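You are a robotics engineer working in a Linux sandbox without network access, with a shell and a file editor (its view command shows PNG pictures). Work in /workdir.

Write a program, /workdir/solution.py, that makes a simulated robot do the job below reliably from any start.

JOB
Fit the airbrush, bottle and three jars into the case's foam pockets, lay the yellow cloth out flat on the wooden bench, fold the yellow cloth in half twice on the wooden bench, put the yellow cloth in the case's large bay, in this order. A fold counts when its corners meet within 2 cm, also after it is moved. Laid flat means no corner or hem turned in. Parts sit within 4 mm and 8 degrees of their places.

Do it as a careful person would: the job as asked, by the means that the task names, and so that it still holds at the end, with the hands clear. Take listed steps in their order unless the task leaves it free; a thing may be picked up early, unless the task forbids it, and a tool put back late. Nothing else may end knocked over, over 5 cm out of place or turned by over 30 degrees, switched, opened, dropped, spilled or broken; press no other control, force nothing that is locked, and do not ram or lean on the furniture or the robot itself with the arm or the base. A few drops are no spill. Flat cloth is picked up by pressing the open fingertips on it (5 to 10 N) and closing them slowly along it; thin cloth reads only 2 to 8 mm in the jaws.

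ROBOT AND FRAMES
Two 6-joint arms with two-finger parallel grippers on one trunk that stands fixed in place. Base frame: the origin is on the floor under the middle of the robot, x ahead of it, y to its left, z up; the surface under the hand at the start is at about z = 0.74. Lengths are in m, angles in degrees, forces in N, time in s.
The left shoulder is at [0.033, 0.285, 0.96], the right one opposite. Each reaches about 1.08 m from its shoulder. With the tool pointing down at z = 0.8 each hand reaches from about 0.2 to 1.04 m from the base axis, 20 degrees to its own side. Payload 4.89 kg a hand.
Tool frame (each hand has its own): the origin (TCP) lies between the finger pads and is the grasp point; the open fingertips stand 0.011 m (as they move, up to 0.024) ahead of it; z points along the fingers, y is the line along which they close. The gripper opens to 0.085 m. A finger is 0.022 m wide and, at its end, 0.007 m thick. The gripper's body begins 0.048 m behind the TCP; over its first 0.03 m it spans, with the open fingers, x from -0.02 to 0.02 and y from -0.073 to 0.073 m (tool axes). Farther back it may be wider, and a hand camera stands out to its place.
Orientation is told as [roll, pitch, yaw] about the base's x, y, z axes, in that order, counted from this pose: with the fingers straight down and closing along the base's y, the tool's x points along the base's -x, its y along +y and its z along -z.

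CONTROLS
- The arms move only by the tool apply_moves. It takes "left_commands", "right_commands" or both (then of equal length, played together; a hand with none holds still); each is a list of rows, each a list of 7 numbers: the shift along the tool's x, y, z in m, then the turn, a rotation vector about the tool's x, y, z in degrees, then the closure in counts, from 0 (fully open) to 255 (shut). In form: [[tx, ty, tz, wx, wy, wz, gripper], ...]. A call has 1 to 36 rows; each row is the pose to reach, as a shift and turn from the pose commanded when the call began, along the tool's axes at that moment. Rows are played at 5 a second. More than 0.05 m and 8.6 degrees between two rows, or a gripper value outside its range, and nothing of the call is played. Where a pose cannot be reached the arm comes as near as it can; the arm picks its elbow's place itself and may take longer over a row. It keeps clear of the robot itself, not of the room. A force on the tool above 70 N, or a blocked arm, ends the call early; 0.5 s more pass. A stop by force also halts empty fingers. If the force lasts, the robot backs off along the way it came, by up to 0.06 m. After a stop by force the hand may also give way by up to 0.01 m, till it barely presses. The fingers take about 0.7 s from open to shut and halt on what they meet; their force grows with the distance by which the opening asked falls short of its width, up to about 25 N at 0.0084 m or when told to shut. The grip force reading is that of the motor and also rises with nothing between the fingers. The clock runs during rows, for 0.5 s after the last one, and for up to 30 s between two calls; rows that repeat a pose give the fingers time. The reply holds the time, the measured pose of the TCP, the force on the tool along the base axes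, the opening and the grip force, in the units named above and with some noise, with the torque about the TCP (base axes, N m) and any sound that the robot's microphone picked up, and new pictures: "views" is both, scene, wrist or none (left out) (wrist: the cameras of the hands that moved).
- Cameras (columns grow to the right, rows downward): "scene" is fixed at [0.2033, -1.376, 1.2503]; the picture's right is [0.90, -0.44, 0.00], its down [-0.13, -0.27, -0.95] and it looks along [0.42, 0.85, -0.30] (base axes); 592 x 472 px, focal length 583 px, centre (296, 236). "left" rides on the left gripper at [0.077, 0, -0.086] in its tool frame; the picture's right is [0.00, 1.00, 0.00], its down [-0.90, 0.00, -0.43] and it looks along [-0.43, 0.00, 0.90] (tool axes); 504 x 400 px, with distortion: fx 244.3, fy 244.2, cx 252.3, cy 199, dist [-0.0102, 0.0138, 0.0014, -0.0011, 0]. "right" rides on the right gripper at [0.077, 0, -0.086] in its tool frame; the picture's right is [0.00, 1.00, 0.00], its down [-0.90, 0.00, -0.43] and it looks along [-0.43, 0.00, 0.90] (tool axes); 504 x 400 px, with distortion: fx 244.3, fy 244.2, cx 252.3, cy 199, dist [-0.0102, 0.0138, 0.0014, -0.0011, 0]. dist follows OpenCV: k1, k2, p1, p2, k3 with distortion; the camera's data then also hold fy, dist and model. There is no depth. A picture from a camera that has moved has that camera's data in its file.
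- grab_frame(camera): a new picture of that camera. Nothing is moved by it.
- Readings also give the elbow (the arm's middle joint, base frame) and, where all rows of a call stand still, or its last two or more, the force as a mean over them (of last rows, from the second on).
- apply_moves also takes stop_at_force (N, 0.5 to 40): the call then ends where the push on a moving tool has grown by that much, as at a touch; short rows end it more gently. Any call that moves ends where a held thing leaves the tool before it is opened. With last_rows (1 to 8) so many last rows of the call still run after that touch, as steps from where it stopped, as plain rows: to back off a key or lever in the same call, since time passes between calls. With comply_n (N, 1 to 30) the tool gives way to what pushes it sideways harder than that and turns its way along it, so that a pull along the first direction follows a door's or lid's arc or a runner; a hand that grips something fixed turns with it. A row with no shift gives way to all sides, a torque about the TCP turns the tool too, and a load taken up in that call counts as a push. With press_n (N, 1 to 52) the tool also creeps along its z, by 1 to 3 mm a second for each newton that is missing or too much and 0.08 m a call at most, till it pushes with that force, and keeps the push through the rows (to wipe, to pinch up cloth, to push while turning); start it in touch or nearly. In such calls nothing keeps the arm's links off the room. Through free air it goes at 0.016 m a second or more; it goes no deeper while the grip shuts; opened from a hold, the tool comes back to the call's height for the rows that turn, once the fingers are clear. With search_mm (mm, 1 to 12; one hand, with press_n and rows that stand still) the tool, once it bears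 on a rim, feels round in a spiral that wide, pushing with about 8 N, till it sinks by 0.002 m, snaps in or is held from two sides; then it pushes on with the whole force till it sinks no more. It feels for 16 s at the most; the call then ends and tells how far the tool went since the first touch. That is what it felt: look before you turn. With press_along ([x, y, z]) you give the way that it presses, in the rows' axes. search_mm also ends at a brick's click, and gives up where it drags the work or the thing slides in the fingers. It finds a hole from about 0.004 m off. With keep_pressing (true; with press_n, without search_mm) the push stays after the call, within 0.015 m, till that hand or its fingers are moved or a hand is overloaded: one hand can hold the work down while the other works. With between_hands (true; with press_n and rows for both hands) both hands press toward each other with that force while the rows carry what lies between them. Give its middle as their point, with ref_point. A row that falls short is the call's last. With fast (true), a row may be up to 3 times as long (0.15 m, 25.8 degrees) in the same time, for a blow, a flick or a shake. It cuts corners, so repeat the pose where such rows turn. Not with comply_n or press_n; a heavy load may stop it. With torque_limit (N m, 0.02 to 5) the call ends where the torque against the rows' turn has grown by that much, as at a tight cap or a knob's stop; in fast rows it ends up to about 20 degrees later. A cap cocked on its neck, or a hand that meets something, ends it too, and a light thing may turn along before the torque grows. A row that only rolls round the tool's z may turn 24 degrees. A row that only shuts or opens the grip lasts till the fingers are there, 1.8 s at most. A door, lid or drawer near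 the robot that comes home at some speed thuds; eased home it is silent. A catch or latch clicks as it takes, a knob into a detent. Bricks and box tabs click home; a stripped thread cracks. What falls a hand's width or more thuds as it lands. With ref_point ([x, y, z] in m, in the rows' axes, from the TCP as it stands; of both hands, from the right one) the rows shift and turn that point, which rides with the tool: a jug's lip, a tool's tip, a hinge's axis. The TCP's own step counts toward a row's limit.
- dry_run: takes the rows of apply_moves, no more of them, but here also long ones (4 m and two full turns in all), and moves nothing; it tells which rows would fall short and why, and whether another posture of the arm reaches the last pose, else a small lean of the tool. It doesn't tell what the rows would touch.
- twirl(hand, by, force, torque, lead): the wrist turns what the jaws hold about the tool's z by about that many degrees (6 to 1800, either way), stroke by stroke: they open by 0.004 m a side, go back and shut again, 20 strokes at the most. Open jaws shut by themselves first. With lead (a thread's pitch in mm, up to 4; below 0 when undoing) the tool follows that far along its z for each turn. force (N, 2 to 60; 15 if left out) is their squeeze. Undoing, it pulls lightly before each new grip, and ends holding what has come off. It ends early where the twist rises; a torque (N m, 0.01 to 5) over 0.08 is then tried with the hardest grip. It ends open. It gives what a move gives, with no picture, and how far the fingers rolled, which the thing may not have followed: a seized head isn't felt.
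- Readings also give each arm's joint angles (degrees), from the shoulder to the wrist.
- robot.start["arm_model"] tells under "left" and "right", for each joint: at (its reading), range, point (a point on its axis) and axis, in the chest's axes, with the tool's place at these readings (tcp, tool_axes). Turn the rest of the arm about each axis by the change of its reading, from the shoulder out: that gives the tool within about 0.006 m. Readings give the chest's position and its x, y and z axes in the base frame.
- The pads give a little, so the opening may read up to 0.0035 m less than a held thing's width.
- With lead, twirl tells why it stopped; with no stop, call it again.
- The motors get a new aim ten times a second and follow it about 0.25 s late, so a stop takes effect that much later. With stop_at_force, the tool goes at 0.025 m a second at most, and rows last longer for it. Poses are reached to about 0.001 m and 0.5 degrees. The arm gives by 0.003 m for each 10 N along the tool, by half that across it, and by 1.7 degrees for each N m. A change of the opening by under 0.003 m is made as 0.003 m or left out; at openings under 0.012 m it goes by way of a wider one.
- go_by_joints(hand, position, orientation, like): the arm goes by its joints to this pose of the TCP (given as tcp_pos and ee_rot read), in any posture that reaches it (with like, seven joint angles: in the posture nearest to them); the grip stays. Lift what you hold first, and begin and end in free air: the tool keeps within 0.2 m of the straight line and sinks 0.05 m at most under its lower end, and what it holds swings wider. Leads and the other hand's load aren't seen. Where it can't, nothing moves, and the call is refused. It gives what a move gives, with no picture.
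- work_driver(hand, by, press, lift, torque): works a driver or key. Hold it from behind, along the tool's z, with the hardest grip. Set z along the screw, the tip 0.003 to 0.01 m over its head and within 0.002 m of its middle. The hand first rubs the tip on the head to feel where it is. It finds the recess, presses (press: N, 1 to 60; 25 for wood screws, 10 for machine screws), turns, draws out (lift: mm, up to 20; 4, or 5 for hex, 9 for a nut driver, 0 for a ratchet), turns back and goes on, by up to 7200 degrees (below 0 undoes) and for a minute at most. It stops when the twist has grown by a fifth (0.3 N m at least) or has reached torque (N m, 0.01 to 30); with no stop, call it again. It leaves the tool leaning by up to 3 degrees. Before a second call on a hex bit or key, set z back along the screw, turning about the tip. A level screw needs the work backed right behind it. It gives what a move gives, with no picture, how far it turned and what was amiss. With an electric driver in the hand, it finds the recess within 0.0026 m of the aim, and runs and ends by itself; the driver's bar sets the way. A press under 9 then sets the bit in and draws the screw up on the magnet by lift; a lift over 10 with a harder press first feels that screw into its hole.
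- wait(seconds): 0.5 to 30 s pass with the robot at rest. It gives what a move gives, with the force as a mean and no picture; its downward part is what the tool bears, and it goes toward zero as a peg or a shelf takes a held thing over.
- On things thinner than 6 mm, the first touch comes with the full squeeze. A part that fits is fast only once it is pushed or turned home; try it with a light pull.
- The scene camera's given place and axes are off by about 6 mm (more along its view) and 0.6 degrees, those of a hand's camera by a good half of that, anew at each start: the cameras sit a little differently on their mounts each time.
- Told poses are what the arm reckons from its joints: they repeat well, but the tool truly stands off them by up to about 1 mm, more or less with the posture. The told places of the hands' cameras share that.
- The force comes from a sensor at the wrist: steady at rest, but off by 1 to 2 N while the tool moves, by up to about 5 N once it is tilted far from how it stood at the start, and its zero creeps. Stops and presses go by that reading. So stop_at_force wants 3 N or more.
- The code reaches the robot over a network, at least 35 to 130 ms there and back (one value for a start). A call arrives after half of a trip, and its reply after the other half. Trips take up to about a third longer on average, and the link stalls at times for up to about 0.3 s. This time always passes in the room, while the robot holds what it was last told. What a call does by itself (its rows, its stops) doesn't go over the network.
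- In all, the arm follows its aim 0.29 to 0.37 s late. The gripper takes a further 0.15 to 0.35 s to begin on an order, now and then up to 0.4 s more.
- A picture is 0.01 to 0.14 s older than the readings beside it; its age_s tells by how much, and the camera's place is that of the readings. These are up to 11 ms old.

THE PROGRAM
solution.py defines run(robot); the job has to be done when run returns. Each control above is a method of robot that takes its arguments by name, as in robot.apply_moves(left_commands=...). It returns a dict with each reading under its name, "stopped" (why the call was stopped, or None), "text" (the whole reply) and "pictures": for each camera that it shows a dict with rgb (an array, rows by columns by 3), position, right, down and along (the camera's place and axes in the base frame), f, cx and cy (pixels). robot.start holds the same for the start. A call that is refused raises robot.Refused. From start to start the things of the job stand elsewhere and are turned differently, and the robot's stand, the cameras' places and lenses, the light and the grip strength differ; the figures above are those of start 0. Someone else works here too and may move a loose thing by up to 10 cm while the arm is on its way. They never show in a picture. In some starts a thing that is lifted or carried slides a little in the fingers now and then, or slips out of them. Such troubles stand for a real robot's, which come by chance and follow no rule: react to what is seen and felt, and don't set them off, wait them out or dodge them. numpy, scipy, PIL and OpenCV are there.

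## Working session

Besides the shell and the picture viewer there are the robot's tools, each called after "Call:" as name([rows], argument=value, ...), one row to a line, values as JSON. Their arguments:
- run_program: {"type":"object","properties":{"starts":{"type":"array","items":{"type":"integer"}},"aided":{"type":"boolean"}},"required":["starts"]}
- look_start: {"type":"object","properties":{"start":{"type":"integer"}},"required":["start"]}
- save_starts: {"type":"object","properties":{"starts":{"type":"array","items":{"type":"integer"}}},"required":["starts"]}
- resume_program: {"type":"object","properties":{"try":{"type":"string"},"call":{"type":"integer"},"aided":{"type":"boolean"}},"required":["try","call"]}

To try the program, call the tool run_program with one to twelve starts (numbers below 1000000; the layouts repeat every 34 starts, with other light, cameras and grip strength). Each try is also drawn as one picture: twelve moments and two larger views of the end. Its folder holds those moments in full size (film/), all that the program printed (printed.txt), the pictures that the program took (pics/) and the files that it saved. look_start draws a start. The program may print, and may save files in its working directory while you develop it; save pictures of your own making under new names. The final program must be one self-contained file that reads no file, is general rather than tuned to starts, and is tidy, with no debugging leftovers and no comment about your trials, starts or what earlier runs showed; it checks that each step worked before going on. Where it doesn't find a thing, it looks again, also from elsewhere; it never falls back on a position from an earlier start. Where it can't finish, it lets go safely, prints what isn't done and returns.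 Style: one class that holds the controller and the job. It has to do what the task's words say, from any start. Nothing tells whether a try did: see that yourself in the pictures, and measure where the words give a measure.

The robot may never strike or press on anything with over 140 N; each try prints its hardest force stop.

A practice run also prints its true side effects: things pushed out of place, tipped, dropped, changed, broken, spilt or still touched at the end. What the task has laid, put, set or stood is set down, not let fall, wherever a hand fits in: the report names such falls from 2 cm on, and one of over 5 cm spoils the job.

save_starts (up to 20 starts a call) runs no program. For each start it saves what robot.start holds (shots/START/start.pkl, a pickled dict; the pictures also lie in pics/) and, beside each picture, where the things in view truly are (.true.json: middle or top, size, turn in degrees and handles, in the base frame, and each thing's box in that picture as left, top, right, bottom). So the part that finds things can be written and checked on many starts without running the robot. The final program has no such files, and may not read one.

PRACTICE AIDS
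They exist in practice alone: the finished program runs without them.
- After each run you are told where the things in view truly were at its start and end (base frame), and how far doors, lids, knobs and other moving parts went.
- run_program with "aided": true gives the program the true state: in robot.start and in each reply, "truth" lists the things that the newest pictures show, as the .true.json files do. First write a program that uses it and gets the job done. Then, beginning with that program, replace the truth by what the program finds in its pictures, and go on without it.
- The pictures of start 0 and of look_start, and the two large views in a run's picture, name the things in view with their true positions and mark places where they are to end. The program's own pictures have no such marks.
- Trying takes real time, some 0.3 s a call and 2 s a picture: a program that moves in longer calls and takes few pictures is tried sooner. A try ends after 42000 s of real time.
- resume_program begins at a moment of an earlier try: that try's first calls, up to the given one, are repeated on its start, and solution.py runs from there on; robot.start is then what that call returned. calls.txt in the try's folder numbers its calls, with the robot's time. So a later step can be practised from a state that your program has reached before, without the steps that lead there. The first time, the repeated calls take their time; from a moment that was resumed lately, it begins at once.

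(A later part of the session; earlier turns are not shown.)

```bash
cd /workdir && cat src/80_cloth.py
```

```text
    # ------------------------------------------------------------------ laying the cloth out flat

    def bite(self, shape):
        """Takes the cloth by a lobe of it and lifts it; gives the hand."""
        inner = shape.inner[::37]
        depth = np.linalg.norm(inner[:, None] - shape.rim[::5], axis=2).min(axis=1)
        merit = np.linalg.norm(inner - shape.middle, axis=1) - 3 * np.maximum(0.028 - depth, 0) + np.minimum(self.free(inner, 0.02), 0.06)
        for point in self.bitten[-3:] + [tip.p for tip in tips(shape) if roughness(tip) < 0.012]:
            merit -= 0.08 * (np.linalg.norm(inner - point, axis=1) < 0.05)
        order = np.argsort(-merit)
        for uneven, p in [*itertools.product((0.001, 0.009), inner[order[:40:2]]), *itertools.product((0.009,), inner[order[40::2]])]:
            for hand in sorted(HANDS, key=lambda hand: abs(norm(p - self.arms[hand].base) - 0.6)):
                for grips in self.grip_choices({hand: (p, np.cross(UP, unit(p - shape.middle)))}, 0.06, uneven):
                    self.bitten.append(p)
                    if not self.pinch(grips, 0.06, 7):
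                        raise Trouble("the jaws missed the cloth")
                    self.move({hand: [self.within_arms({hand: lifted(grips[hand], 0.26)})[hand]]})
                    return hand
        raise Trouble("the cloth is out of reach")

    def open_out(self, shape):
        """Lays the crumpled cloth down as a triangle, keeps one end in hand, and spreads it by that end and a free corner."""
        self.find_diagonal(self.bite(shape))
        grips = {hand: self.pose(hand) for hand in HANDS}
        outline = rim_of([(0.02, 0.235), (0.02, -0.235), (-0.25, -0.05), (-0.25, 0.05)])
        lay = next(filter(self.can_lay, self.lays([(grips, 0), (grips, 180)], outline, 0.22, final=False)), None)
        if lay is None:
            raise Trouble("there is no room to lay the cloth down")
        self.drag(lay)
        apex = lay.end - 0.22 * toward(lay.out)
        hand = min(HANDS, key=lambda hand: abs(norm((apex - self.arms[hand].base)[:2]) - 0.6))
        self.holding = OTHER[hand]
        self.release([hand], toward(lay.out))
        held = Record(p=at_height(self.pose(self.holding)[0], 0))
        crease = unit(at_height(lay.end, 0) - held.p)
        for _ in range(3):
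            self.cloth_at = (2 * apex + self.pose(hand)[0]) / 3
            shape = self.see_cloth(0.33, looks=1)
            corners = [tip for tip in tips(shape) if 0.21 < norm(tip.p - held.p) < 0.355 and tip.angle > 55]
            twins = len(corners) > 1 and np.ptp([(tip.p - held.p) @ crease for tip in corners]) > 0.045
            corners.sort(key=(lambda tip: (tip.p - held.p) @ crease) if twins else roughness)
            if not any(self.spread({hand: tip, self.holding: held}, shape, 0.29, twins and tip is corners[0]) for tip in corners):
                break
            if not self.holding:
                return
        raise Trouble("no free corner of the cloth was to be had")

    def best_sides(self, shape, crosswise=False):
        """The sides by which to take the nearly open cloth, the best first: whole hems across from what is amiss."""
        found = sides(shape)
        amiss = lambda side: min([0.06] + [other.fault for other in found if other.inward @ side.inward < -0.7])
        rank = lambda side: side.fault - 0.15 * amiss(side) - 0.002 * side.inward @ self.led + 0.02 * crosswise * abs(side.inward @ self.led)
        return sorted(found, key=rank)

    @staticmethod
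    def shared_out(ends):
        """The ways to share two places out between the hands."""
        return [dict(zip(HANDS, pair)) for pair in sorted((ends, ends[::-1]), key=lambda pair: pair[1].p[1] - pair[0].p[1])
                if unit(pair[0].p - pair[1].p)[1] > -0.3]

    def lay_again(self, shape, fault, crosswise):
        """Spreads the nearly open cloth anew, by a side with no more than some fault; False where none is fit for that."""
        return any(self.spread(corners, shape, 0.27) for side in self.best_sides(shape, crosswise) if side.fault < fault
                   for corners in self.shared_out(side.ends))

    def tug(self, side, pulls=(0.1, 0.08, 0.06), least_gap=-0.02):
        """Slides the cloth along by one hem, so that pleats and what is tucked under roll out; False where there is no room."""
        line, hem = np.cross(UP, side.inward), (side.middle, turn(UP, heading(-side.inward)))
        on_hem = lambda tip: tip.p + 0.007 * side.inward + 0.036 * line * np.sign(line @ (side.middle - tip.p))
        square, goals = oblong(CLOTH_SIDE, CLOTH_SIDE, CLOTH_SIDE), []
        for pull, drift, swing in itertools.product(pulls, (0, 0.012, -0.012, 0.024, -0.024), (0, 4, -4, 8, -8)):
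            p, R = placed(hem, (np.array([pull, drift, 0]), turn(UP, swing)))
            gap = self.free(p + square @ R.T).min()
            if gap > least_gap:
                goals.append((min(gap, 0.012) + 0.2 * pull - 0.1 * abs(drift) - 4e-4 * abs(swing), p, R))
        choices = [grips for corners in self.shared_out(side.ends)
                   for grips in self.grip_choices({hand: (on_hem(tip), line) for hand, tip in corners.items()}, 0.04)]
        for (_, *goal), grips in itertools.product(sorted(goals, key=lambda entry: -entry[0]), choices[:2]):
            shifts = {hand: placed(goal, relative(hem, grip))[0] - grip[0] for hand, grip in grips.items()}
            ends = {hand: (p + shifts[hand], R) for hand, (p, R) in grips.items()}
            tracks = np.linspace([p for p, _ in grips.values()], [p for p, _ in ends.values()], 8)
            if self.free(tracks).min() > 0.014 and self.leeway_through([ends]) > 0.004:
                self.touch_down(grips, 0.04, 5)
                self.rub(shifts, (0.04, 0.04), 5, 8)
                self.cloth_at = at_height(placed(goal, ([-CLOTH_SIDE / 2, 0, 0], np.eye(3)))[0], self.top)
                return True
        return False

    def draw_flat(self, shape):
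        """Sets a fingertip on each of two facing hems, where the cloth is shortest, and draws them apart; False where that is of no use."""
        box, found = bounds(shape), []
        for way, offset, share in itertools.product(box.axes.T[:2], (0, 0.133, -0.133), np.linspace(0, 1, 5)):
            line = Record(way=way, aside=offset * np.cross(UP, way))
            ends = crossings(shape, box.middle + line.aside, way)
            lack = CLOTH_SIDE + 0.004 - norm(ends[0] - ends[1])
            use = lack - 0.03 * sum(abs(other.way @ way) > 0.7 and norm(other.aside - line.aside) < 0.07 for other in self.drawn)
            places, shifts = ends + np.outer([-0.006, 0.006], way), np.outer([share, share - 1], way) * (lack + 0.022)
            line.ends, line.middle = [Record(p=p, shift=shift) for p, shift in zip(places, shifts)], box.middle + shifts.mean(axis=0)
            gap = self.free(line.middle + oblong(CLOTH_SIDE / 2 + 0.01, CLOTH_SIDE + 0.02, CLOTH_SIDE) @ turn(UP, heading(way)).T).min()
            if use > 0.005 and lack < 0.1 and self.free(np.linspace(places, places + shifts, 10)).min() > 0.014:
                found.append((use - 0.08 * abs(offset) + 0.5 * min(gap, 0.01) - 0.004 * abs(share - 0.5), line))
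        for _, line in sorted(found, key=lambda entry: -entry[0]):
            for pair in self.shared_out(line.ends):
                for grips in self.grip_choices({hand: (end.p, line.way) for hand, end in pair.items()}, 0.0):
                    if self.leeway_through([{hand: (p + pair[hand].shift, R) for hand, (p, R) in grips.items()}]) > 0.004:
                        self.touch_down(grips, 0.0, 6)
                        self.rub({hand: end.shift for hand, end in pair.items()}, (0.0, 0.0), 6, 9)
                        self.cloth_at = at_height(line.middle, self.top)
                        self.drawn.append(line)
                        return True
        return False

    def spread(self, corners, shape, depth, lengthwise=False):
        """Lifts the cloth by two neighbouring corners and lays it out trailing; False where the hands have no room for that.

        A corner that shows only a strip beside another layer is pinched lengthwise: with the jaws closing along the hem."""
        line = unit(corners["left"].p - corners["right"].p)
        inward = np.cross(UP, line) * np.sign(np.cross(UP, line) @ (shape.middle - corners["left"].p))
        places = {}
        for hand in self.idle():
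            along, across = sorted((turn(UP, way) @ -corners[hand].out for way in (45, -45)), key=lambda side: side @ inward, reverse=bool(lengthwise))
            places[hand] = corners[hand].p + SIDE_IN * along + (HEM_IN + PINCH / 2) * across, across
        choices = [{**{hand: self.pose(hand) for hand in HANDS}, **grips} for grips in self.grip_choices(places, PINCH)[:2]]
        holds = [({hand: squared(pose, inward if lengthwise and hand in places else line) for hand, pose in grips.items()}, heading(-inward))
                 for grips in choices]
        lay = self.plan_spread(holds, depth)
        if lay is None or lay.gap < -0.025:
            return False
        grips = choices[[hold is lay.grips for hold, _ in holds].index(True)]
        if not self.pinch({hand: grips[hand] for hand in places}, PINCH):
            self.unpinch(list(places))
            return True
        self.holding = None
        start = {hand: way[0] for hand, way in self.drag_way(lay).items()}
        onward = ((start["left"][0] + start["right"][0] - grips["left"][0] - grips["right"][0]) / 2 + 0.14 * inward) / 2
        steps = [self.within_arms({hand: (at_height(p + shift, self.top + z), R) for hand, (p, R) in lay.grips.items()})
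                 for shift, z in ((0.08 * inward, 0.17), (onward, depth + 0.05))]
        self.through(steps, speed=0.17)
        self.carry_to(start)
        if len(places) == 1 or norm(corners["left"].p - corners["right"].p) < CLOTH_SIDE - 0.005:
            self.stretch()
        lay.hold = {hand: (unit(p) * (self.span() - 0.0005) / 2, R) for hand, (p, R) in lay.hold.items()}
        self.drag(lay)
        self.led, self.tugs, self.drawn = toward(lay.out), 0, []
        self.smooth_out(self.led)
        self.cloth_at = lay.end - 0.07 * self.led
        return True

    # ------------------------------------------------------------------ folding and stowing

    def corner_is_true(self, corner, a, b, layers):
        """Strokes a corner flat and feels its thickness: whether none of its layers is turned in and all reach to its tip."""
        plan = self.plan_feel(corner, a, b)
        if plan is None:
            return True
        glide = 0.003 + layers * LAYER
        self.come({plan.hand: (plan.whole[0] - 0.04 * (a + b) + 0.02 * UP, plan.whole[1])}, 0.0)
        whole = self.feel(plan.hand, plan.whole, 0.04 * (a + b), glide)
        ground = self.feel(plan.hand, plan.bare)
        tips = ((self.feel(plan.hand, tip, 0.006 * (a + b), glide) - ground) / LAYER for tip in plan.tips[:layers - 1])
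        return (whole - ground) / LAYER < layers + 0.75 and (layers == 1 or any(tip > layers - 0.55 for tip in tips))

    def corners_are_true(self, shape, spines):
        """Feels those corners of the outline where the cloth's own corners are to lie."""
        box = bounds(shape)
        ways = [(a * box.axes[:, 0], b * box.axes[:, 1]) for a, b in ((1, 1), (1, -1), (-1, -1), (-1, 1))]
        return all(self.corner_is_true(corner_of(shape, a, b), a, b, 2 ** len(spines))
                   for a, b in ways if all((a + b) @ spine < 0 for spine in spines))

    def fold_holds(self, shape):
        """Ways to pinch the flat cloth at both ends of a middle line, each with the heading in which to lay it then.

        The half that comes to lie on top creeps forward in laying, so the line is set back by a little."""
        box, holds = bounds(shape), []
        for across in (*box.axes.T[:2], *-box.axes.T[:2]):
            line, half = nearest_side(box, np.cross(UP, across))
            ends = [Record(p=crossings(shape, box.middle + way * (half - FOLD_IN) * line, across).mean(axis=0) - 0.0046 * across) for way in (1, -1)]
            for pair in self.shared_out(ends):
                choices = self.grip_choices({hand: (end.p, across) for hand, end in pair.items()}, PINCH)
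                holds += [(grips, heading(across)) for grips in choices[:1]]
        return holds

    def fold_once(self, shape, spines):
        """Lifts the flat cloth by its middle line and lays it down doubled.

        Like the next two steps, it gives the sides on which the cloth's folds then lie, or None where there is no room."""
        depth = (CLOTH_SIDE - PINCH) / 2
        can_turn = functools.cache(lambda finish, out, *end: self.plan_turn(
            Record(middle=end + (CLOTH_SIDE / 4 - depth) * toward(out), axes=turn(UP, out), size=CLOTH_SIDE * np.array([0.5, 1.04])), toward(out), finish))
        outline = oblong(depth + 0.025, depth + 0.077, CLOTH_SIDE + 0.04)
        lays = self.lays(self.fold_holds(shape), outline, depth, slide=0.06, sag=0.0, height=0.031, course=90, enough=0.005)
        lay = next((lay for finish, some in ((True, lays[:60]), (False, lays)) for lay in some
                    if lay.gap > 0 and can_turn(finish, lay.out, *lay.end) and self.can_lay(lay)), None)
        if lay is None:
            return None
        if not self.pinch(lay.grips, PINCH):
            self.unpinch(HANDS)
            return spines
        self.through([moved(lay.grips, 0.12 * UP), self.within_arms(moved(lay.grips, (depth + 0.03) * UP))], speed=0.12)
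        self.drag(lay)
        self.release(HANDS, toward(lay.out))
        self.missed = []
        return [toward(lay.out)]

    def can_scoop(self, edge, out):
        """Whether there is bare bench for a finger outside an edge."""
        return self.free(edge + 0.016 * out + np.outer([0.011, -0.011], np.cross(UP, out))).min() > 0.002

    def plan_turn(self, box, spine, finish):
        """The roomiest way to turn one end of the doubled cloth over onto the other, such that it can be stowed then; or None.

        The jaws open while they still lean, and draw out level over the far end, so that they don't drag the cloth along."""
        (spine, half_width), found = nearest_side(box, spine), []
        widths = [0.008, 0.016] + [0.024] * 11
        for side, hand in itertools.product((1, -1), HANDS):
            way, half = nearest_side(box, side * np.cross(UP, spine))
            radius = half - TWO_LAYERS.inset - 0.004
            for stands in self.stands({hand: box.middle + (TWO_LAYERS.inset - half) * way}, -way, TWO_LAYERS.opening):
                arc = [self.edge_poses(moved(stands, radius * (1 - np.cos(t)) * way), way, 0.011 + 0.6 * radius * np.sin(t),
                                       np.interp(t, [0, np.pi], [-TWO_LAYERS.lean, TURNING_LEAN])) for t in np.linspace(0, np.pi, 7)]
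                off = [self.edge_poses(moved(stands, (2 * radius + 0.075 * t) * way), -way, 0.011, np.interp(t, [0, 0.8], [-TURNING_LEAN, 0]), width)
                       for t, width in zip(np.clip(np.arange(-4, 9) / 8, 0, 1), widths)]
                tall = [thing for thing in self.boxes.values() if thing.top > self.top + 0.01]
                room = min(self.leeway_through(arc + off[4::4]), *(self.hand_room(hand, step[hand], widths[-1], tall) for step in off[4::2]))
                if room > 0.003 and self.can_scoop(box.middle - half * way, -way):
                    folded = Record(middle=box.middle + half / 2 * way, axes=turn(UP, heading(way)), size=np.array([half, 2 * half_width]))
                    merit = min(room, 0.02) - 0.03 * sum(way @ other > 0.7 for other in self.missed)
                    found.append((merit, Record(stands=stands, way=way, arc=arc[1:], off=off, widths=widths, folded=folded,
                                                curl=box.middle + (half - 0.008) * way + (0.047 - half_width) * spine)))
        return next((plan for _, plan in sorted(found, key=lambda entry: -entry[0]) if self.plan_stow(plan.folded, [spine, -plan.way], finish)), None)

    def fold_again(self, shape, spines):
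        """Scoops up one end of the doubled cloth, turns it over onto the other, and pats it flat."""
        plan = self.plan_turn(bounds(shape), spines[0], True) or self.plan_turn(bounds(shape), spines[0], False)
        if plan is None or len(self.missed) > 1:
            return None
        if not self.scoop(plan.stands, -plan.way, TWO_LAYERS):
            self.unscoop(plan.stands, -plan.way, TWO_LAYERS.opening - 0.004)
            self.missed.append(plan.way)
            return spines
        self.through(plan.arc, speed=0.13)
        self.play(per_hand(plan.off), {hand: [self.counts(width) for width in plan.widths] for hand in plan.stands})
        self.pat(plan.curl, plan.way, 0.025)
        self.cloth_at = at_height(plan.folded.middle, self.top)
        return spines + [-plan.way]

    def plan_draw(self, apex, out, aside, pulls):
        """Grips on the stowed cloth's doubly folded corner, and the longest shift by which they can draw it back; or None."""
        for pull, share, hand, closing in itertools.product(pulls, (0.3, 0.1), HANDS[::-1], (out, aside)):
            shift = -pull * (out + share * aside)
            for ends in self.grip_choices({hand: (apex + 0.008 * (out + aside) + shift, closing)}, 0.0):
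                if self.leeway_through([ends, moved(ends, -shift)]) > 0.003:
                    return moved(ends, -shift), shift
        return None

    def plan_stow(self, box, spines, finish):
        """The way to take the folded cloth by its hems and lay it trailing into the bay that turns it least; or None.

        With finish, there has to be room to draw it flat there and to feel its corners."""
        (way, half), (aside, half_width) = (nearest_side(box, -spine) for spine in spines)
        across, depth = (half_width - 0.047) * aside, 2 * half - FOUR_LAYERS.inset
        bay = self.case[0] + self.case[1] @ BAY_MIDDLE
        line = np.linspace(box.middle, bay, 20)
        high = max(thing.top for thing in self.boxes.values() if outside(thing, line).min() < 0.14) - self.top + depth + 0.04
        up = [(-0.3 * depth, 0.7 * depth), (-0.7 * depth, depth), (-0.7 * depth, high)]
        down = [(-depth - 0.085, high), (-depth - 0.085, depth + 0.035), (-depth - 0.05, depth + 0.005), (-depth, depth - 0.012), (0.006, 0.034)]
        found = []
        for half_turn in (0, 180):
            swing = wrap(heading(self.case[1][:, 0]) + half_turn - heading(way))
            frame = turn(UP, swing)
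            end, out, side = bay + frame @ ((BAY_SIZE[0] / 2 - STOW_OPENING - 0.018) * way + across + 0.003 * aside), frame @ way, frame @ aside
            if finish and not (self.plan_draw(end - depth * out - (2 * half_width - 0.047) * side, out, side, [0.035])
                               and self.plan_feel(end + 0.025 * out + 0.038 * side, out, side)):
                continue
            for hand in HANDS:
                for stands in self.stands({hand: box.middle + (half - FOUR_LAYERS.inset) * way + across}, way, FOUR_LAYERS.opening):
                    ends = {hand: (end, frame @ stands[hand][1])}
                    peel = [self.edge_poses(moved(stands, x * way), way, z, 0) for x, z in up]
                    lay = [{hand: on_edge(end + x * out + z * UP, ends[hand][1], out, 0)} for x, z in down]
                    room = self.leeway_through(peel + lay + [self.edge_poses(ends, out, 0.004, 0, STOW_OPENING)])
                    if room > 0.003 and self.can_scoop(box.middle + half * way + across, way):
                        found.append((abs(swing) - 2000 * min(room, 0.012), Record(stands=stands, way=way, peel=peel, lay=lay, ends=ends, out=out, side=side)))
        return min(found, key=lambda entry: entry[0], default=(0, None))[1]

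    def stow(self, shape, spines):
        """Scoops the folded cloth up, lays it into the bay, and draws it back there, so that the hems that were held lie flat."""
        if not self.check_case(self.close_up(self.case[0], self.top + 0.2)):
            self.cloth_at = None
            raise Trouble("the case isn't where it was")
        plan = self.plan_stow(bounds(shape), spines, True) or self.plan_stow(bounds(shape), spines, False)
        if plan is None or len(self.missed) > 2:
            return None
        if not self.scoop(plan.stands, plan.way, FOUR_LAYERS):
            self.unscoop(plan.stands, plan.way, STOW_OPENING)
            self.missed.append(plan.way)
            return spines
        self.through(plan.peel, speed=0.12)
        self.keep_hold(plan.stands)
        self.through(plan.lay[:2], speed=0.13, turn_speed=30)
        self.cloth_at = self.case[0] + self.case[1] @ BAY_MIDDLE
        self.through(plan.lay[2:], speed=0.1)
        self.unscoop(plan.ends, plan.out, STOW_OPENING)
        apex = corner_of(self.see_cloth(0.3), -plan.out, -plan.side)
        draw = self.plan_draw(apex, plan.out, plan.side, (0.045, 0.04, 0.035, 0.03, 0.022))
        if draw:
            self.touch_down(draw[0], 0.0, 5)
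            self.rub(dict.fromkeys(draw[0], draw[1]), (0.0, 0.0), 5, 8)
        return [-plan.out, -plan.side]

    def in_bay(self, shape):
        return bool(np.all(np.abs(((shape.rim - self.case[0]) @ self.case[1] - BAY_MIDDLE)[:, :2]) < np.array(BAY_SIZE) / 2 + 0.008))

    def flatten(self, shape, vain):
        """One step toward the cloth lying flat: draws while they help, then two tugs, else another lay; a new start after many in vain."""
        share, box = shape.area / CLOTH_SIDE ** 2, bounds(shape)
        gained, self.share = share > self.share + 0.015, share
        if not neat(shape, 0, 1) and share > 0.8 and max(box.excess, box.lack) < 0.035 and (gained or len(self.drawn) < 2) and self.draw_flat(shape):
            return
        self.tugs += 1
        hems = [side for side in self.best_sides(shape) if side.fault < 0.04]
        trailing = [side for side in hems if side.inward @ self.led > 0.8]
        if trailing and self.tugs == 1 and share > 0.7 and self.tug(trailing[0]):
            return
        if hems and self.tugs <= 2 and share > 0.9 and self.tug(hems[0]):
            return
        self.lays_made += 1
        if share < 0.58 or self.lays_made > 4 or not self.lay_again(shape, 0.1 if share > 0.66 else 0.03, crosswise=vain > 8):
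            self.lays_made = 0
            self.open_out(shape)

    def slide_clear(self, shape):
        """Slides the flat cloth off the bench's edge or a thing that it lies on; False where it lies clear, or can't be slid."""
        gap = self.free(shape.rim).min()
        if gap > -0.005 or self.tugs > 3:
            return False
        self.tugs += 1
        return any(self.tug(side, (0.025, 0.04, 0.06), least) for least in (0.0, gap + 0.007) for side in self.best_sides(shape))

    def put_cloth_away(self):
        """Takes the cloth on, step by step, from whatever state it is seen in; the longer that takes, the more is let pass."""
        spines, vain = [], 0
        for step in range(CLOTH_STEPS):
            try:
                if self.cloth_at is None:
                    self.survey()
                    self.note_packed()
                    if self.cloth_at is None:
                        break
                see = functools.partial(self.see_cloth, 0.3 if len(spines) == 2 else 0.41)
                shape, after = see(), None
                slack = 1 + 0.04 * max(vain - 8, 0) + 0.15 * max(step - STRICT_STEPS, 0)
                if neat(shape, len(spines), slack):
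                    if not spines and self.slide_clear(shape):
                        continue
                    if spines or self.free(shape.rim).min() > -0.014 * slack ** 2:
                        true = self.corners_are_true(shape, spines) or self.corners_are_true(see(), spines)
                        shape = see()
                        if len(spines) == 2 and self.in_bay(shape) and (true or step > STRICT_STEPS):
                            return
                        if true or step > STRICT_STEPS:
                            after = (self.fold_once, self.fold_again, self.stow)[len(spines)](shape, spines)
                spines, vain = after or [], 0 if after else vain + 1
                if after is None:
                    self.flatten(shape, vain)
            except Trouble as trouble:
                print("trying again:", trouble)
                self.put_down()
        raise Trouble("the cloth isn't folded in the bay")

    def do_cloth(self):
        self.make_room()
        try:
            self.put_cloth_away()
        finally:
            self.put_case_back()

    def check_all(self):
        """Looks whether the parts are still in their pockets, and fits in again what isn't."""
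        self.boxes = {name: box for name, box in self.boxes.items() if name not in self.packed}
        if not self.check_pockets(range(len(PLACES))):
            self.pack()

    def run(self):
        steps = [("finding the way round", self.calibrate), ("fitting the parts into their pockets", self.pack),
                 ("laying out, folding and stowing the cloth", self.do_cloth), ("the last check of the pockets", self.check_all)]
        try:
            while steps:
                steps[0][1]()
                steps.pop(0)
        except (Trouble, self.robot.Refused) as trouble:
            print(f"stopped, since {trouble}; not done:", ", ".join(name for name, _ in steps))
        self.put_down()
        self.travel(self.others_parked({}), brisk=True)
```

```bash
cd /workdir && cat src/00_head.py src/10_class.py src/20_arm.py
```

```text
"""Packs an airbrush kit into its case, then spreads, folds and stows the yellow cloth."""
import functools
import itertools
from types import SimpleNamespace as Record

import cv2
import numpy as np
from scipy import ndimage, optimize
from scipy.spatial.transform import Rotation

HANDS = ("left", "right")
OTHER = {"left": "right", "right": "left"}
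UP = np.array([0.0, 0.0, 1.0])
TOOL_DOWN = np.diag([-1.0, 1.0, -1.0])
FULL_OPENING = 0.0853
CAMERA_PLACE = np.array([0.077, 0.0, -0.086])
HAND_BALLS = np.array([[0.08, 0, -0.095, 0.032], [0.05, 0, -0.125, 0.03], [0, 0.045, -0.06, 0.028],
                       [0, -0.045, -0.06, 0.028], [0, 0.035, -0.01, 0.022], [0, -0.035, -0.01, 0.022],
                       [0, 0, 0.005, 0.02]])
FINGER_REACH = 0.0238
CLEAR_HEIGHT = 0.15
# Straight pieces of the open gripper's outline as its own camera sees it: one half, tool axes, mm.
GRIPPER_EDGES = np.array([[9.1, -43.1, 9.0, 9.2, -47.8, 9.1], [-10.9, -42.4, -25.7, -10.9, -42.5, 8.4],
                          [-9.1, -42.9, 11.0, 5.4, -42.8, 11.0], [-11.0, -45.4, -27.0, -11.0, -42.3, -27.0],
                          [17.2, -21.7, -58.7, 17.1, -29.1, -50.1], [11.0, -7.2, -49.7, 10.9, -13.6, -49.6],
                          [10.9, -0.6, -51.6, 10.6, -6.0, -50.0], [7.7, -55.1, -9.7, 7.7, -55.1, -24.6],
                          [8.4, -58.4, -32.6, 7.9, -65.3, -34.6]]).reshape(-1, 2, 3) / 1000

BENCH_SIZE = (0.79, 1.19)
BOARD_SIZE = (0.2, 0.24, 0.008)
MAP_STEP, SHAPE_STEP = 0.004, 0.0015
SURVEY_STOPS, SURVEY_HEIGHT = [(0.4, 0.36, -0.16), (0.56, 0.3, -0.24), (0.72, 0.36, -0.16)], 0.33

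# The case in its own axes: the origin under its middle, the large bay toward +y.
CASE_SIZE = (0.2386, 0.3426, 0.0315)
BAY_MIDDLE, BAY_SIZE = np.array([0.0, 0.066, 0.004]), (0.232, 0.204)
FOAM_TOP, POCKET_FLOOR = 0.0245, 0.0135
ROUND_POCKETS = [(0.0838, -0.0677, 0.0199), (0.0239, -0.0657, 0.0164), (-0.0319, -0.0657, 0.0164), (-0.0877, -0.0657, 0.0164)]
AIRBRUSH_POCKET = np.array([
    (-81.7, -138), (-81.7, -121.2), (-52.7, -121.2), (-52.7, -95.8), (-33.1, -95.8), (-33.1, -121.2), (-18.6, -121.2),
    (-18.6, -111.4), (-7, -111.4), (-7, -121.2), (3.1, -121.2), (3.1, -103.7), (30.8, -103.7), (30.8, -121.2),
    (71.8, -121.2), (71.8, -138), (30.8, -138), (30.8, -155.5), (3.1, -155.5), (3.1, -138), (-3, -138), (-3, -163.5),
    (-22.9, -163.5), (-22.9, -138)]) / 1000

CASE_SHARE = 0.32
PACK_STEPS = 26

CLOTH_SIDE = 0.33
HANG_HEIGHT = 0.52
HOLDS_CLOTH = 0.0007
LAYER = 0.00108
CLOTH_STEPS, STRICT_STEPS = 56, 44
PINCH = 0.05
HEM_IN, SIDE_IN, FOLD_IN = 0.014, 0.016, 0.022
# Scooping up the edge of folded cloth: how far in the inner finger pins it, the jaws' opening, how high that finger stands
# over the outer one, the greatest lean, the push, and the least opening at which the jaws hold all layers.
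TWO_LAYERS = Record(inset=0.041, opening=0.049, thick=0.002, lean=8, force=10, held=0.0039)
FOUR_LAYERS = Record(inset=0.064, opening=0.074, thick=0.0033, lean=7, force=11, held=0.0057)
TURNING_LEAN, PAT_OPENING, STOW_OPENING = 40, 0.066, 0.058
# How far a fingertip reaches over a corner, from its two sides, in feeling for the layers there.
WHOLE_CORNER, CORNER_TIPS = (0.024, 0.024), [(0.015, 0.015), (0.02, 0.01), (0.01, 0.02)]
MOST_SHIFT, ROOM_WANTED = 0.038, 0.035


class Trouble(Exception):
    """A step that can't be done."""


def unit(v):
    v = np.asarray(v, float)
    return v / max(np.linalg.norm(v), 1e-12)


def norm(v):
    return float(np.linalg.norm(v))


def wrap(degrees):
    return (degrees + 180.0) % 360.0 - 180.0


def turn(axis, degrees):
    return Rotation.from_rotvec(unit(axis) * degrees, degrees=True).as_matrix()


def tool(roll=0.0, pitch=0.0, yaw=0.0):
    """Tool axes (as columns) for an orientation as the robot tells it."""
    return Rotation.from_euler("xyz", [roll, pitch, yaw], degrees=True).as_matrix() @ TOOL_DOWN


def heading(v):
    return float(np.degrees(np.arctan2(v[1], v[0])))


def upright(R):
    return tool(yaw=heading(-R[:, 0]))


def toward(degrees):
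    return np.array([np.cos(np.radians(degrees)), np.sin(np.radians(degrees)), 0.0])


def at_height(p, z):
    return np.array([p[0], p[1], z], float)


def finger_reach(opening):
    """How far the fingertips stand ahead of the TCP."""
    return float(np.interp(opening, [0, 0.02, 0.04, 0.055, 0.07, FULL_OPENING], [FINGER_REACH, 0.0237, 0.0225, 0.0202, 0.0165, 0.011]))


def angle_about(axis, a, b):
    """Angle from a to b round the axis."""
    a, b = a - axis * (a @ axis), b - axis * (b @ axis)
    return float(np.degrees(np.arctan2(axis @ np.cross(a, b), a @ b)))


def gap_between(balls, others):
    return float(np.min(np.linalg.norm(balls[:, None, :3] - others[None, :, :3], axis=2) - balls[:, 3:] - others[:, 3]))


def box_at(middle, yaw, size, top, rounding=0.0):
    return Record(middle=at_height(middle, 0), yaw=yaw, half=np.array(size[:2]) / 2 - rounding, top=top, rounding=rounding)


def outside(box, points):
    """Level distance of points from an upright box, below zero inside it."""
    local = np.abs((np.asarray(points)[..., :2] - box.middle[:2]) @ turn(UP, box.yaw)[:2, :2]) - box.half
    return np.linalg.norm(np.maximum(local, 0), axis=-1) + np.minimum(local.max(axis=-1), 0) - box.rounding


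def placed(frame, pose):
    """A pose that is given in a frame's axes, in the axes that the frame is given in."""
    return frame[0] + frame[1] @ pose[0], frame[1] @ pose[1]


def relative(frame, pose):
    return frame[1].T @ (pose[0] - frame[0]), frame[1].T @ pose[1]


def backed(pose, distance):
    """A tool pose, drawn back along the fingers."""
    return pose[0] - distance * pose[1][:, 2], pose[1]


def lifted(pose, height):
    return pose[0] + height * UP, pose[1]


def per_hand(steps):
    """Each hand's list of poses, from steps that have a pose for every hand."""
    return {hand: [step[hand] for step in steps] for hand in steps[0]}


def degrees_between(a, b):
    return float(np.degrees(np.arccos(np.clip(unit(a) @ unit(b), -1, 1))))


class Job:
    """The robot's controller and the job that it does."""

    def __init__(self, robot):
        self.robot = robot
        self.reading = dict(robot.start)
        self.closure = {hand: 0 for hand in HANDS}
        self.mount = {camera: np.zeros(6) for camera in HANDS + ("scene",)}
        self.wood = {}
        self.top = 0.74
        self.bench = Record(near=-9.0, far=9.0, right=-9.0, left=9.0)
        self.boxes = {}
        self.heap = None
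        self.case = None
        self.parts = []
        self.packed = set()
        self.held_width = 0.0
        self.homes = {}
        self.case_from = None
        self.cloth_at = None
        self.bitten = []
        self.holding = None
        self.led = np.zeros(3)
        self.tugs = 2
        self.lays_made = 0
        self.drawn = []
        self.share = 0.0
        self.missed = []
        self.arms = {}
        for hand in HANDS:
            self.measure_arm(hand)

    # ------------------------------------------------------------------ arm geometry

    def measure_arm(self, hand):
        model = self.robot.start["arm_model"][hand]
        chest = np.array(self.robot.start["chest position"])
        real = [0, 1, 3, 4, 5, 6]
        point = np.array(model["point"])[real] + chest
        axis = np.array(model["axis"])[real]
        tcp, axes = np.array(model["tcp"]) + chest, np.array(model["tool_axes"]).T
        across = unit(axis[1] * [1, 1, 0])
        ahead = np.cross(across, UP)
        in_plane = lambda v: np.hypot(v @ ahead, v[2])
        arm = Record(base=point[0], side=float((point[4] - point[0]) @ across),
                     upper=in_plane(point[2] - point[1]), fore=in_plane(point[3] - point[2]),
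                     wrist=abs((point[5] - point[4]) @ axis[4]), hand=float((tcp - point[4]) @ axes[:, 2]),
                     limits=np.array(model["range"])[real], zero=np.zeros(6),
                     sign=np.sign([axis[0][2], 1, 1, axis[3] @ across, axis[4] @ ahead, axis[5] @ axes[:, 2]]))
        self.arms[hand] = arm
        arm.zero = np.array(model["at"])[real] - self.posture(hand, tcp, axes, wrapped=False).joints

    def posture(self, hand, p, R, wrapped=True):
        """Elbow-up joint angles and link ends for a tool pose; None where it is out of reach."""
        arm = self.arms[hand]
        z = R[:, 2]
        centre = p - arm.hand * z
        span = norm((centre - arm.base)[:2])
        if span < abs(arm.side) + 0.08:
            return None
        swing = heading(centre - arm.base) - np.degrees(np.arcsin(arm.side / span))
        ahead, across = toward(swing), toward(swing + 90)
        link = unit(np.cross(z, across))
        wrist = centre - arm.wrist * link - arm.side * across
        out, rise = (wrist - arm.base) @ ahead, wrist[2] - arm.base[2]
        cos_bend = (out ** 2 + rise ** 2 - arm.upper ** 2 - arm.fore ** 2) / (2 * arm.upper * arm.fore)
        if abs(cos_bend) > 1:
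            return None
        bend = np.arccos(cos_bend)
        lift = np.arctan2(rise, out) + np.arctan2(arm.fore * np.sin(bend), arm.upper + arm.fore * cos_bend)
        elbow = arm.base + arm.upper * (np.cos(lift) * ahead + np.sin(lift) * UP)
        dip = angle_about(across, ahead, link) + np.degrees(lift - bend)
        joints = arm.zero + arm.sign * [swing, -np.degrees(lift), np.degrees(bend), dip,
                                        angle_about(link, np.cross(across, link), z),
                                        angle_about(z, link, -R[:, 0])]
        if wrapped:
            middle = arm.limits.mean(axis=1)
            joints = middle + wrap(joints - middle)
        return Record(joints=joints, elbow=elbow, wrist=wrist, knuckle=centre - arm.wrist * link, centre=centre,
                      across=across, link=link)

    def outline(self, hand, p, R, margin=4.0):
        """The arm at a pose as balls (x, y, z, radius), from the shoulder out; None where the pose is awkward."""
        arm, q = self.arms[hand], self.posture(hand, p, R)
        if q is None or np.any(q.joints < arm.limits[:, 0] + margin) or np.any(q.joints > arm.limits[:, 1] - margin):
            return None
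        if q.joints[2] < 2 + 3 * margin or abs(q.joints[4] - 90) > 72:
            return None
        side, z = arm.side * q.across, R[:, 2]
        links = [(arm.base + side, q.elbow + side, 0.06, 5), (q.elbow, q.wrist, 0.055, 7),
                 (q.wrist, q.knuckle, 0.05, 3), (q.knuckle - 0.015 * q.link, q.centre, 0.048, 3),
                 (q.centre - 0.015 * z, p - 0.09 * z, 0.047, 5)]
        balls = [np.c_[np.linspace(a, b, count), np.full(count, radius)] for a, b, radius, count in links]
        return np.vstack(balls + [np.c_[p + HAND_BALLS[:, :3] @ R.T, HAND_BALLS[:, 3]]])

    def room(self, hand, p, R, margin=4.0):
        """Clearance of the arm from the bench, what stands on it, the walls and the robot; -1 if out of reach."""
        balls = self.outline(hand, p, R, margin)
        if balls is None:
            return -1.0
        x, y, z, radius = balls[8:-3].T
        gaps = [z - self.top, np.maximum(x - 0.17, z - 0.9), self.bench.left - y, self.bench.far - x]
        gaps += [np.hypot(np.maximum(outside(box, balls[8:-3]), 0), np.maximum(z - box.top, 0)) for box in self.boxes.values()]
        upper_arm, wrist = balls[:4], balls[15:]
        return float(min(np.min(np.array(gaps) - radius), gap_between(upper_arm, wrist)))

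    def apart(self, poses):
        """Clearance between the two arms; a hand that isn't named stays where it is."""
        balls = [self.outline(hand, *poses.get(hand, self.pose(hand)), margin=-2.0) for hand in HANDS]
        return -1.0 if balls[0] is None or balls[1] is None else gap_between(*balls)

    def within_arms(self, poses):
        """The poses, shifted toward the robot or away from it by as little as it takes to give the arms room."""
        tries = (moved(poses, [shift, 0, 0]) for shift in sorted(np.arange(-0.34, 0.14, 0.02), key=abs))
        return next((tried for tried in tries if min(self.room(hand, *tried[hand]) for hand in tried) > 0.005), poses)

    def leeway(self, rows):
        """The least clearance of any kind along planned rows; -1 where a wrist would have to unwind."""
        total = len(next(iter(rows.values())))
        least, rolls = 1.0, None
        for k in sorted({*range(0, total, 1 + total // 12), total - 1}):
            poses = {hand: rows[hand][k] for hand in rows}
            least = min(least, self.apart(poses), *(self.room(hand, *poses[hand], margin=2.0) for hand in poses))
            if least <= -1:
                break
            before, rolls = rolls, np.array([self.posture(hand, *poses[hand]).joints[5] for hand in poses])
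            if before is not None and np.abs(rolls - before).max() > 180:
                return -1.0
        return least
```

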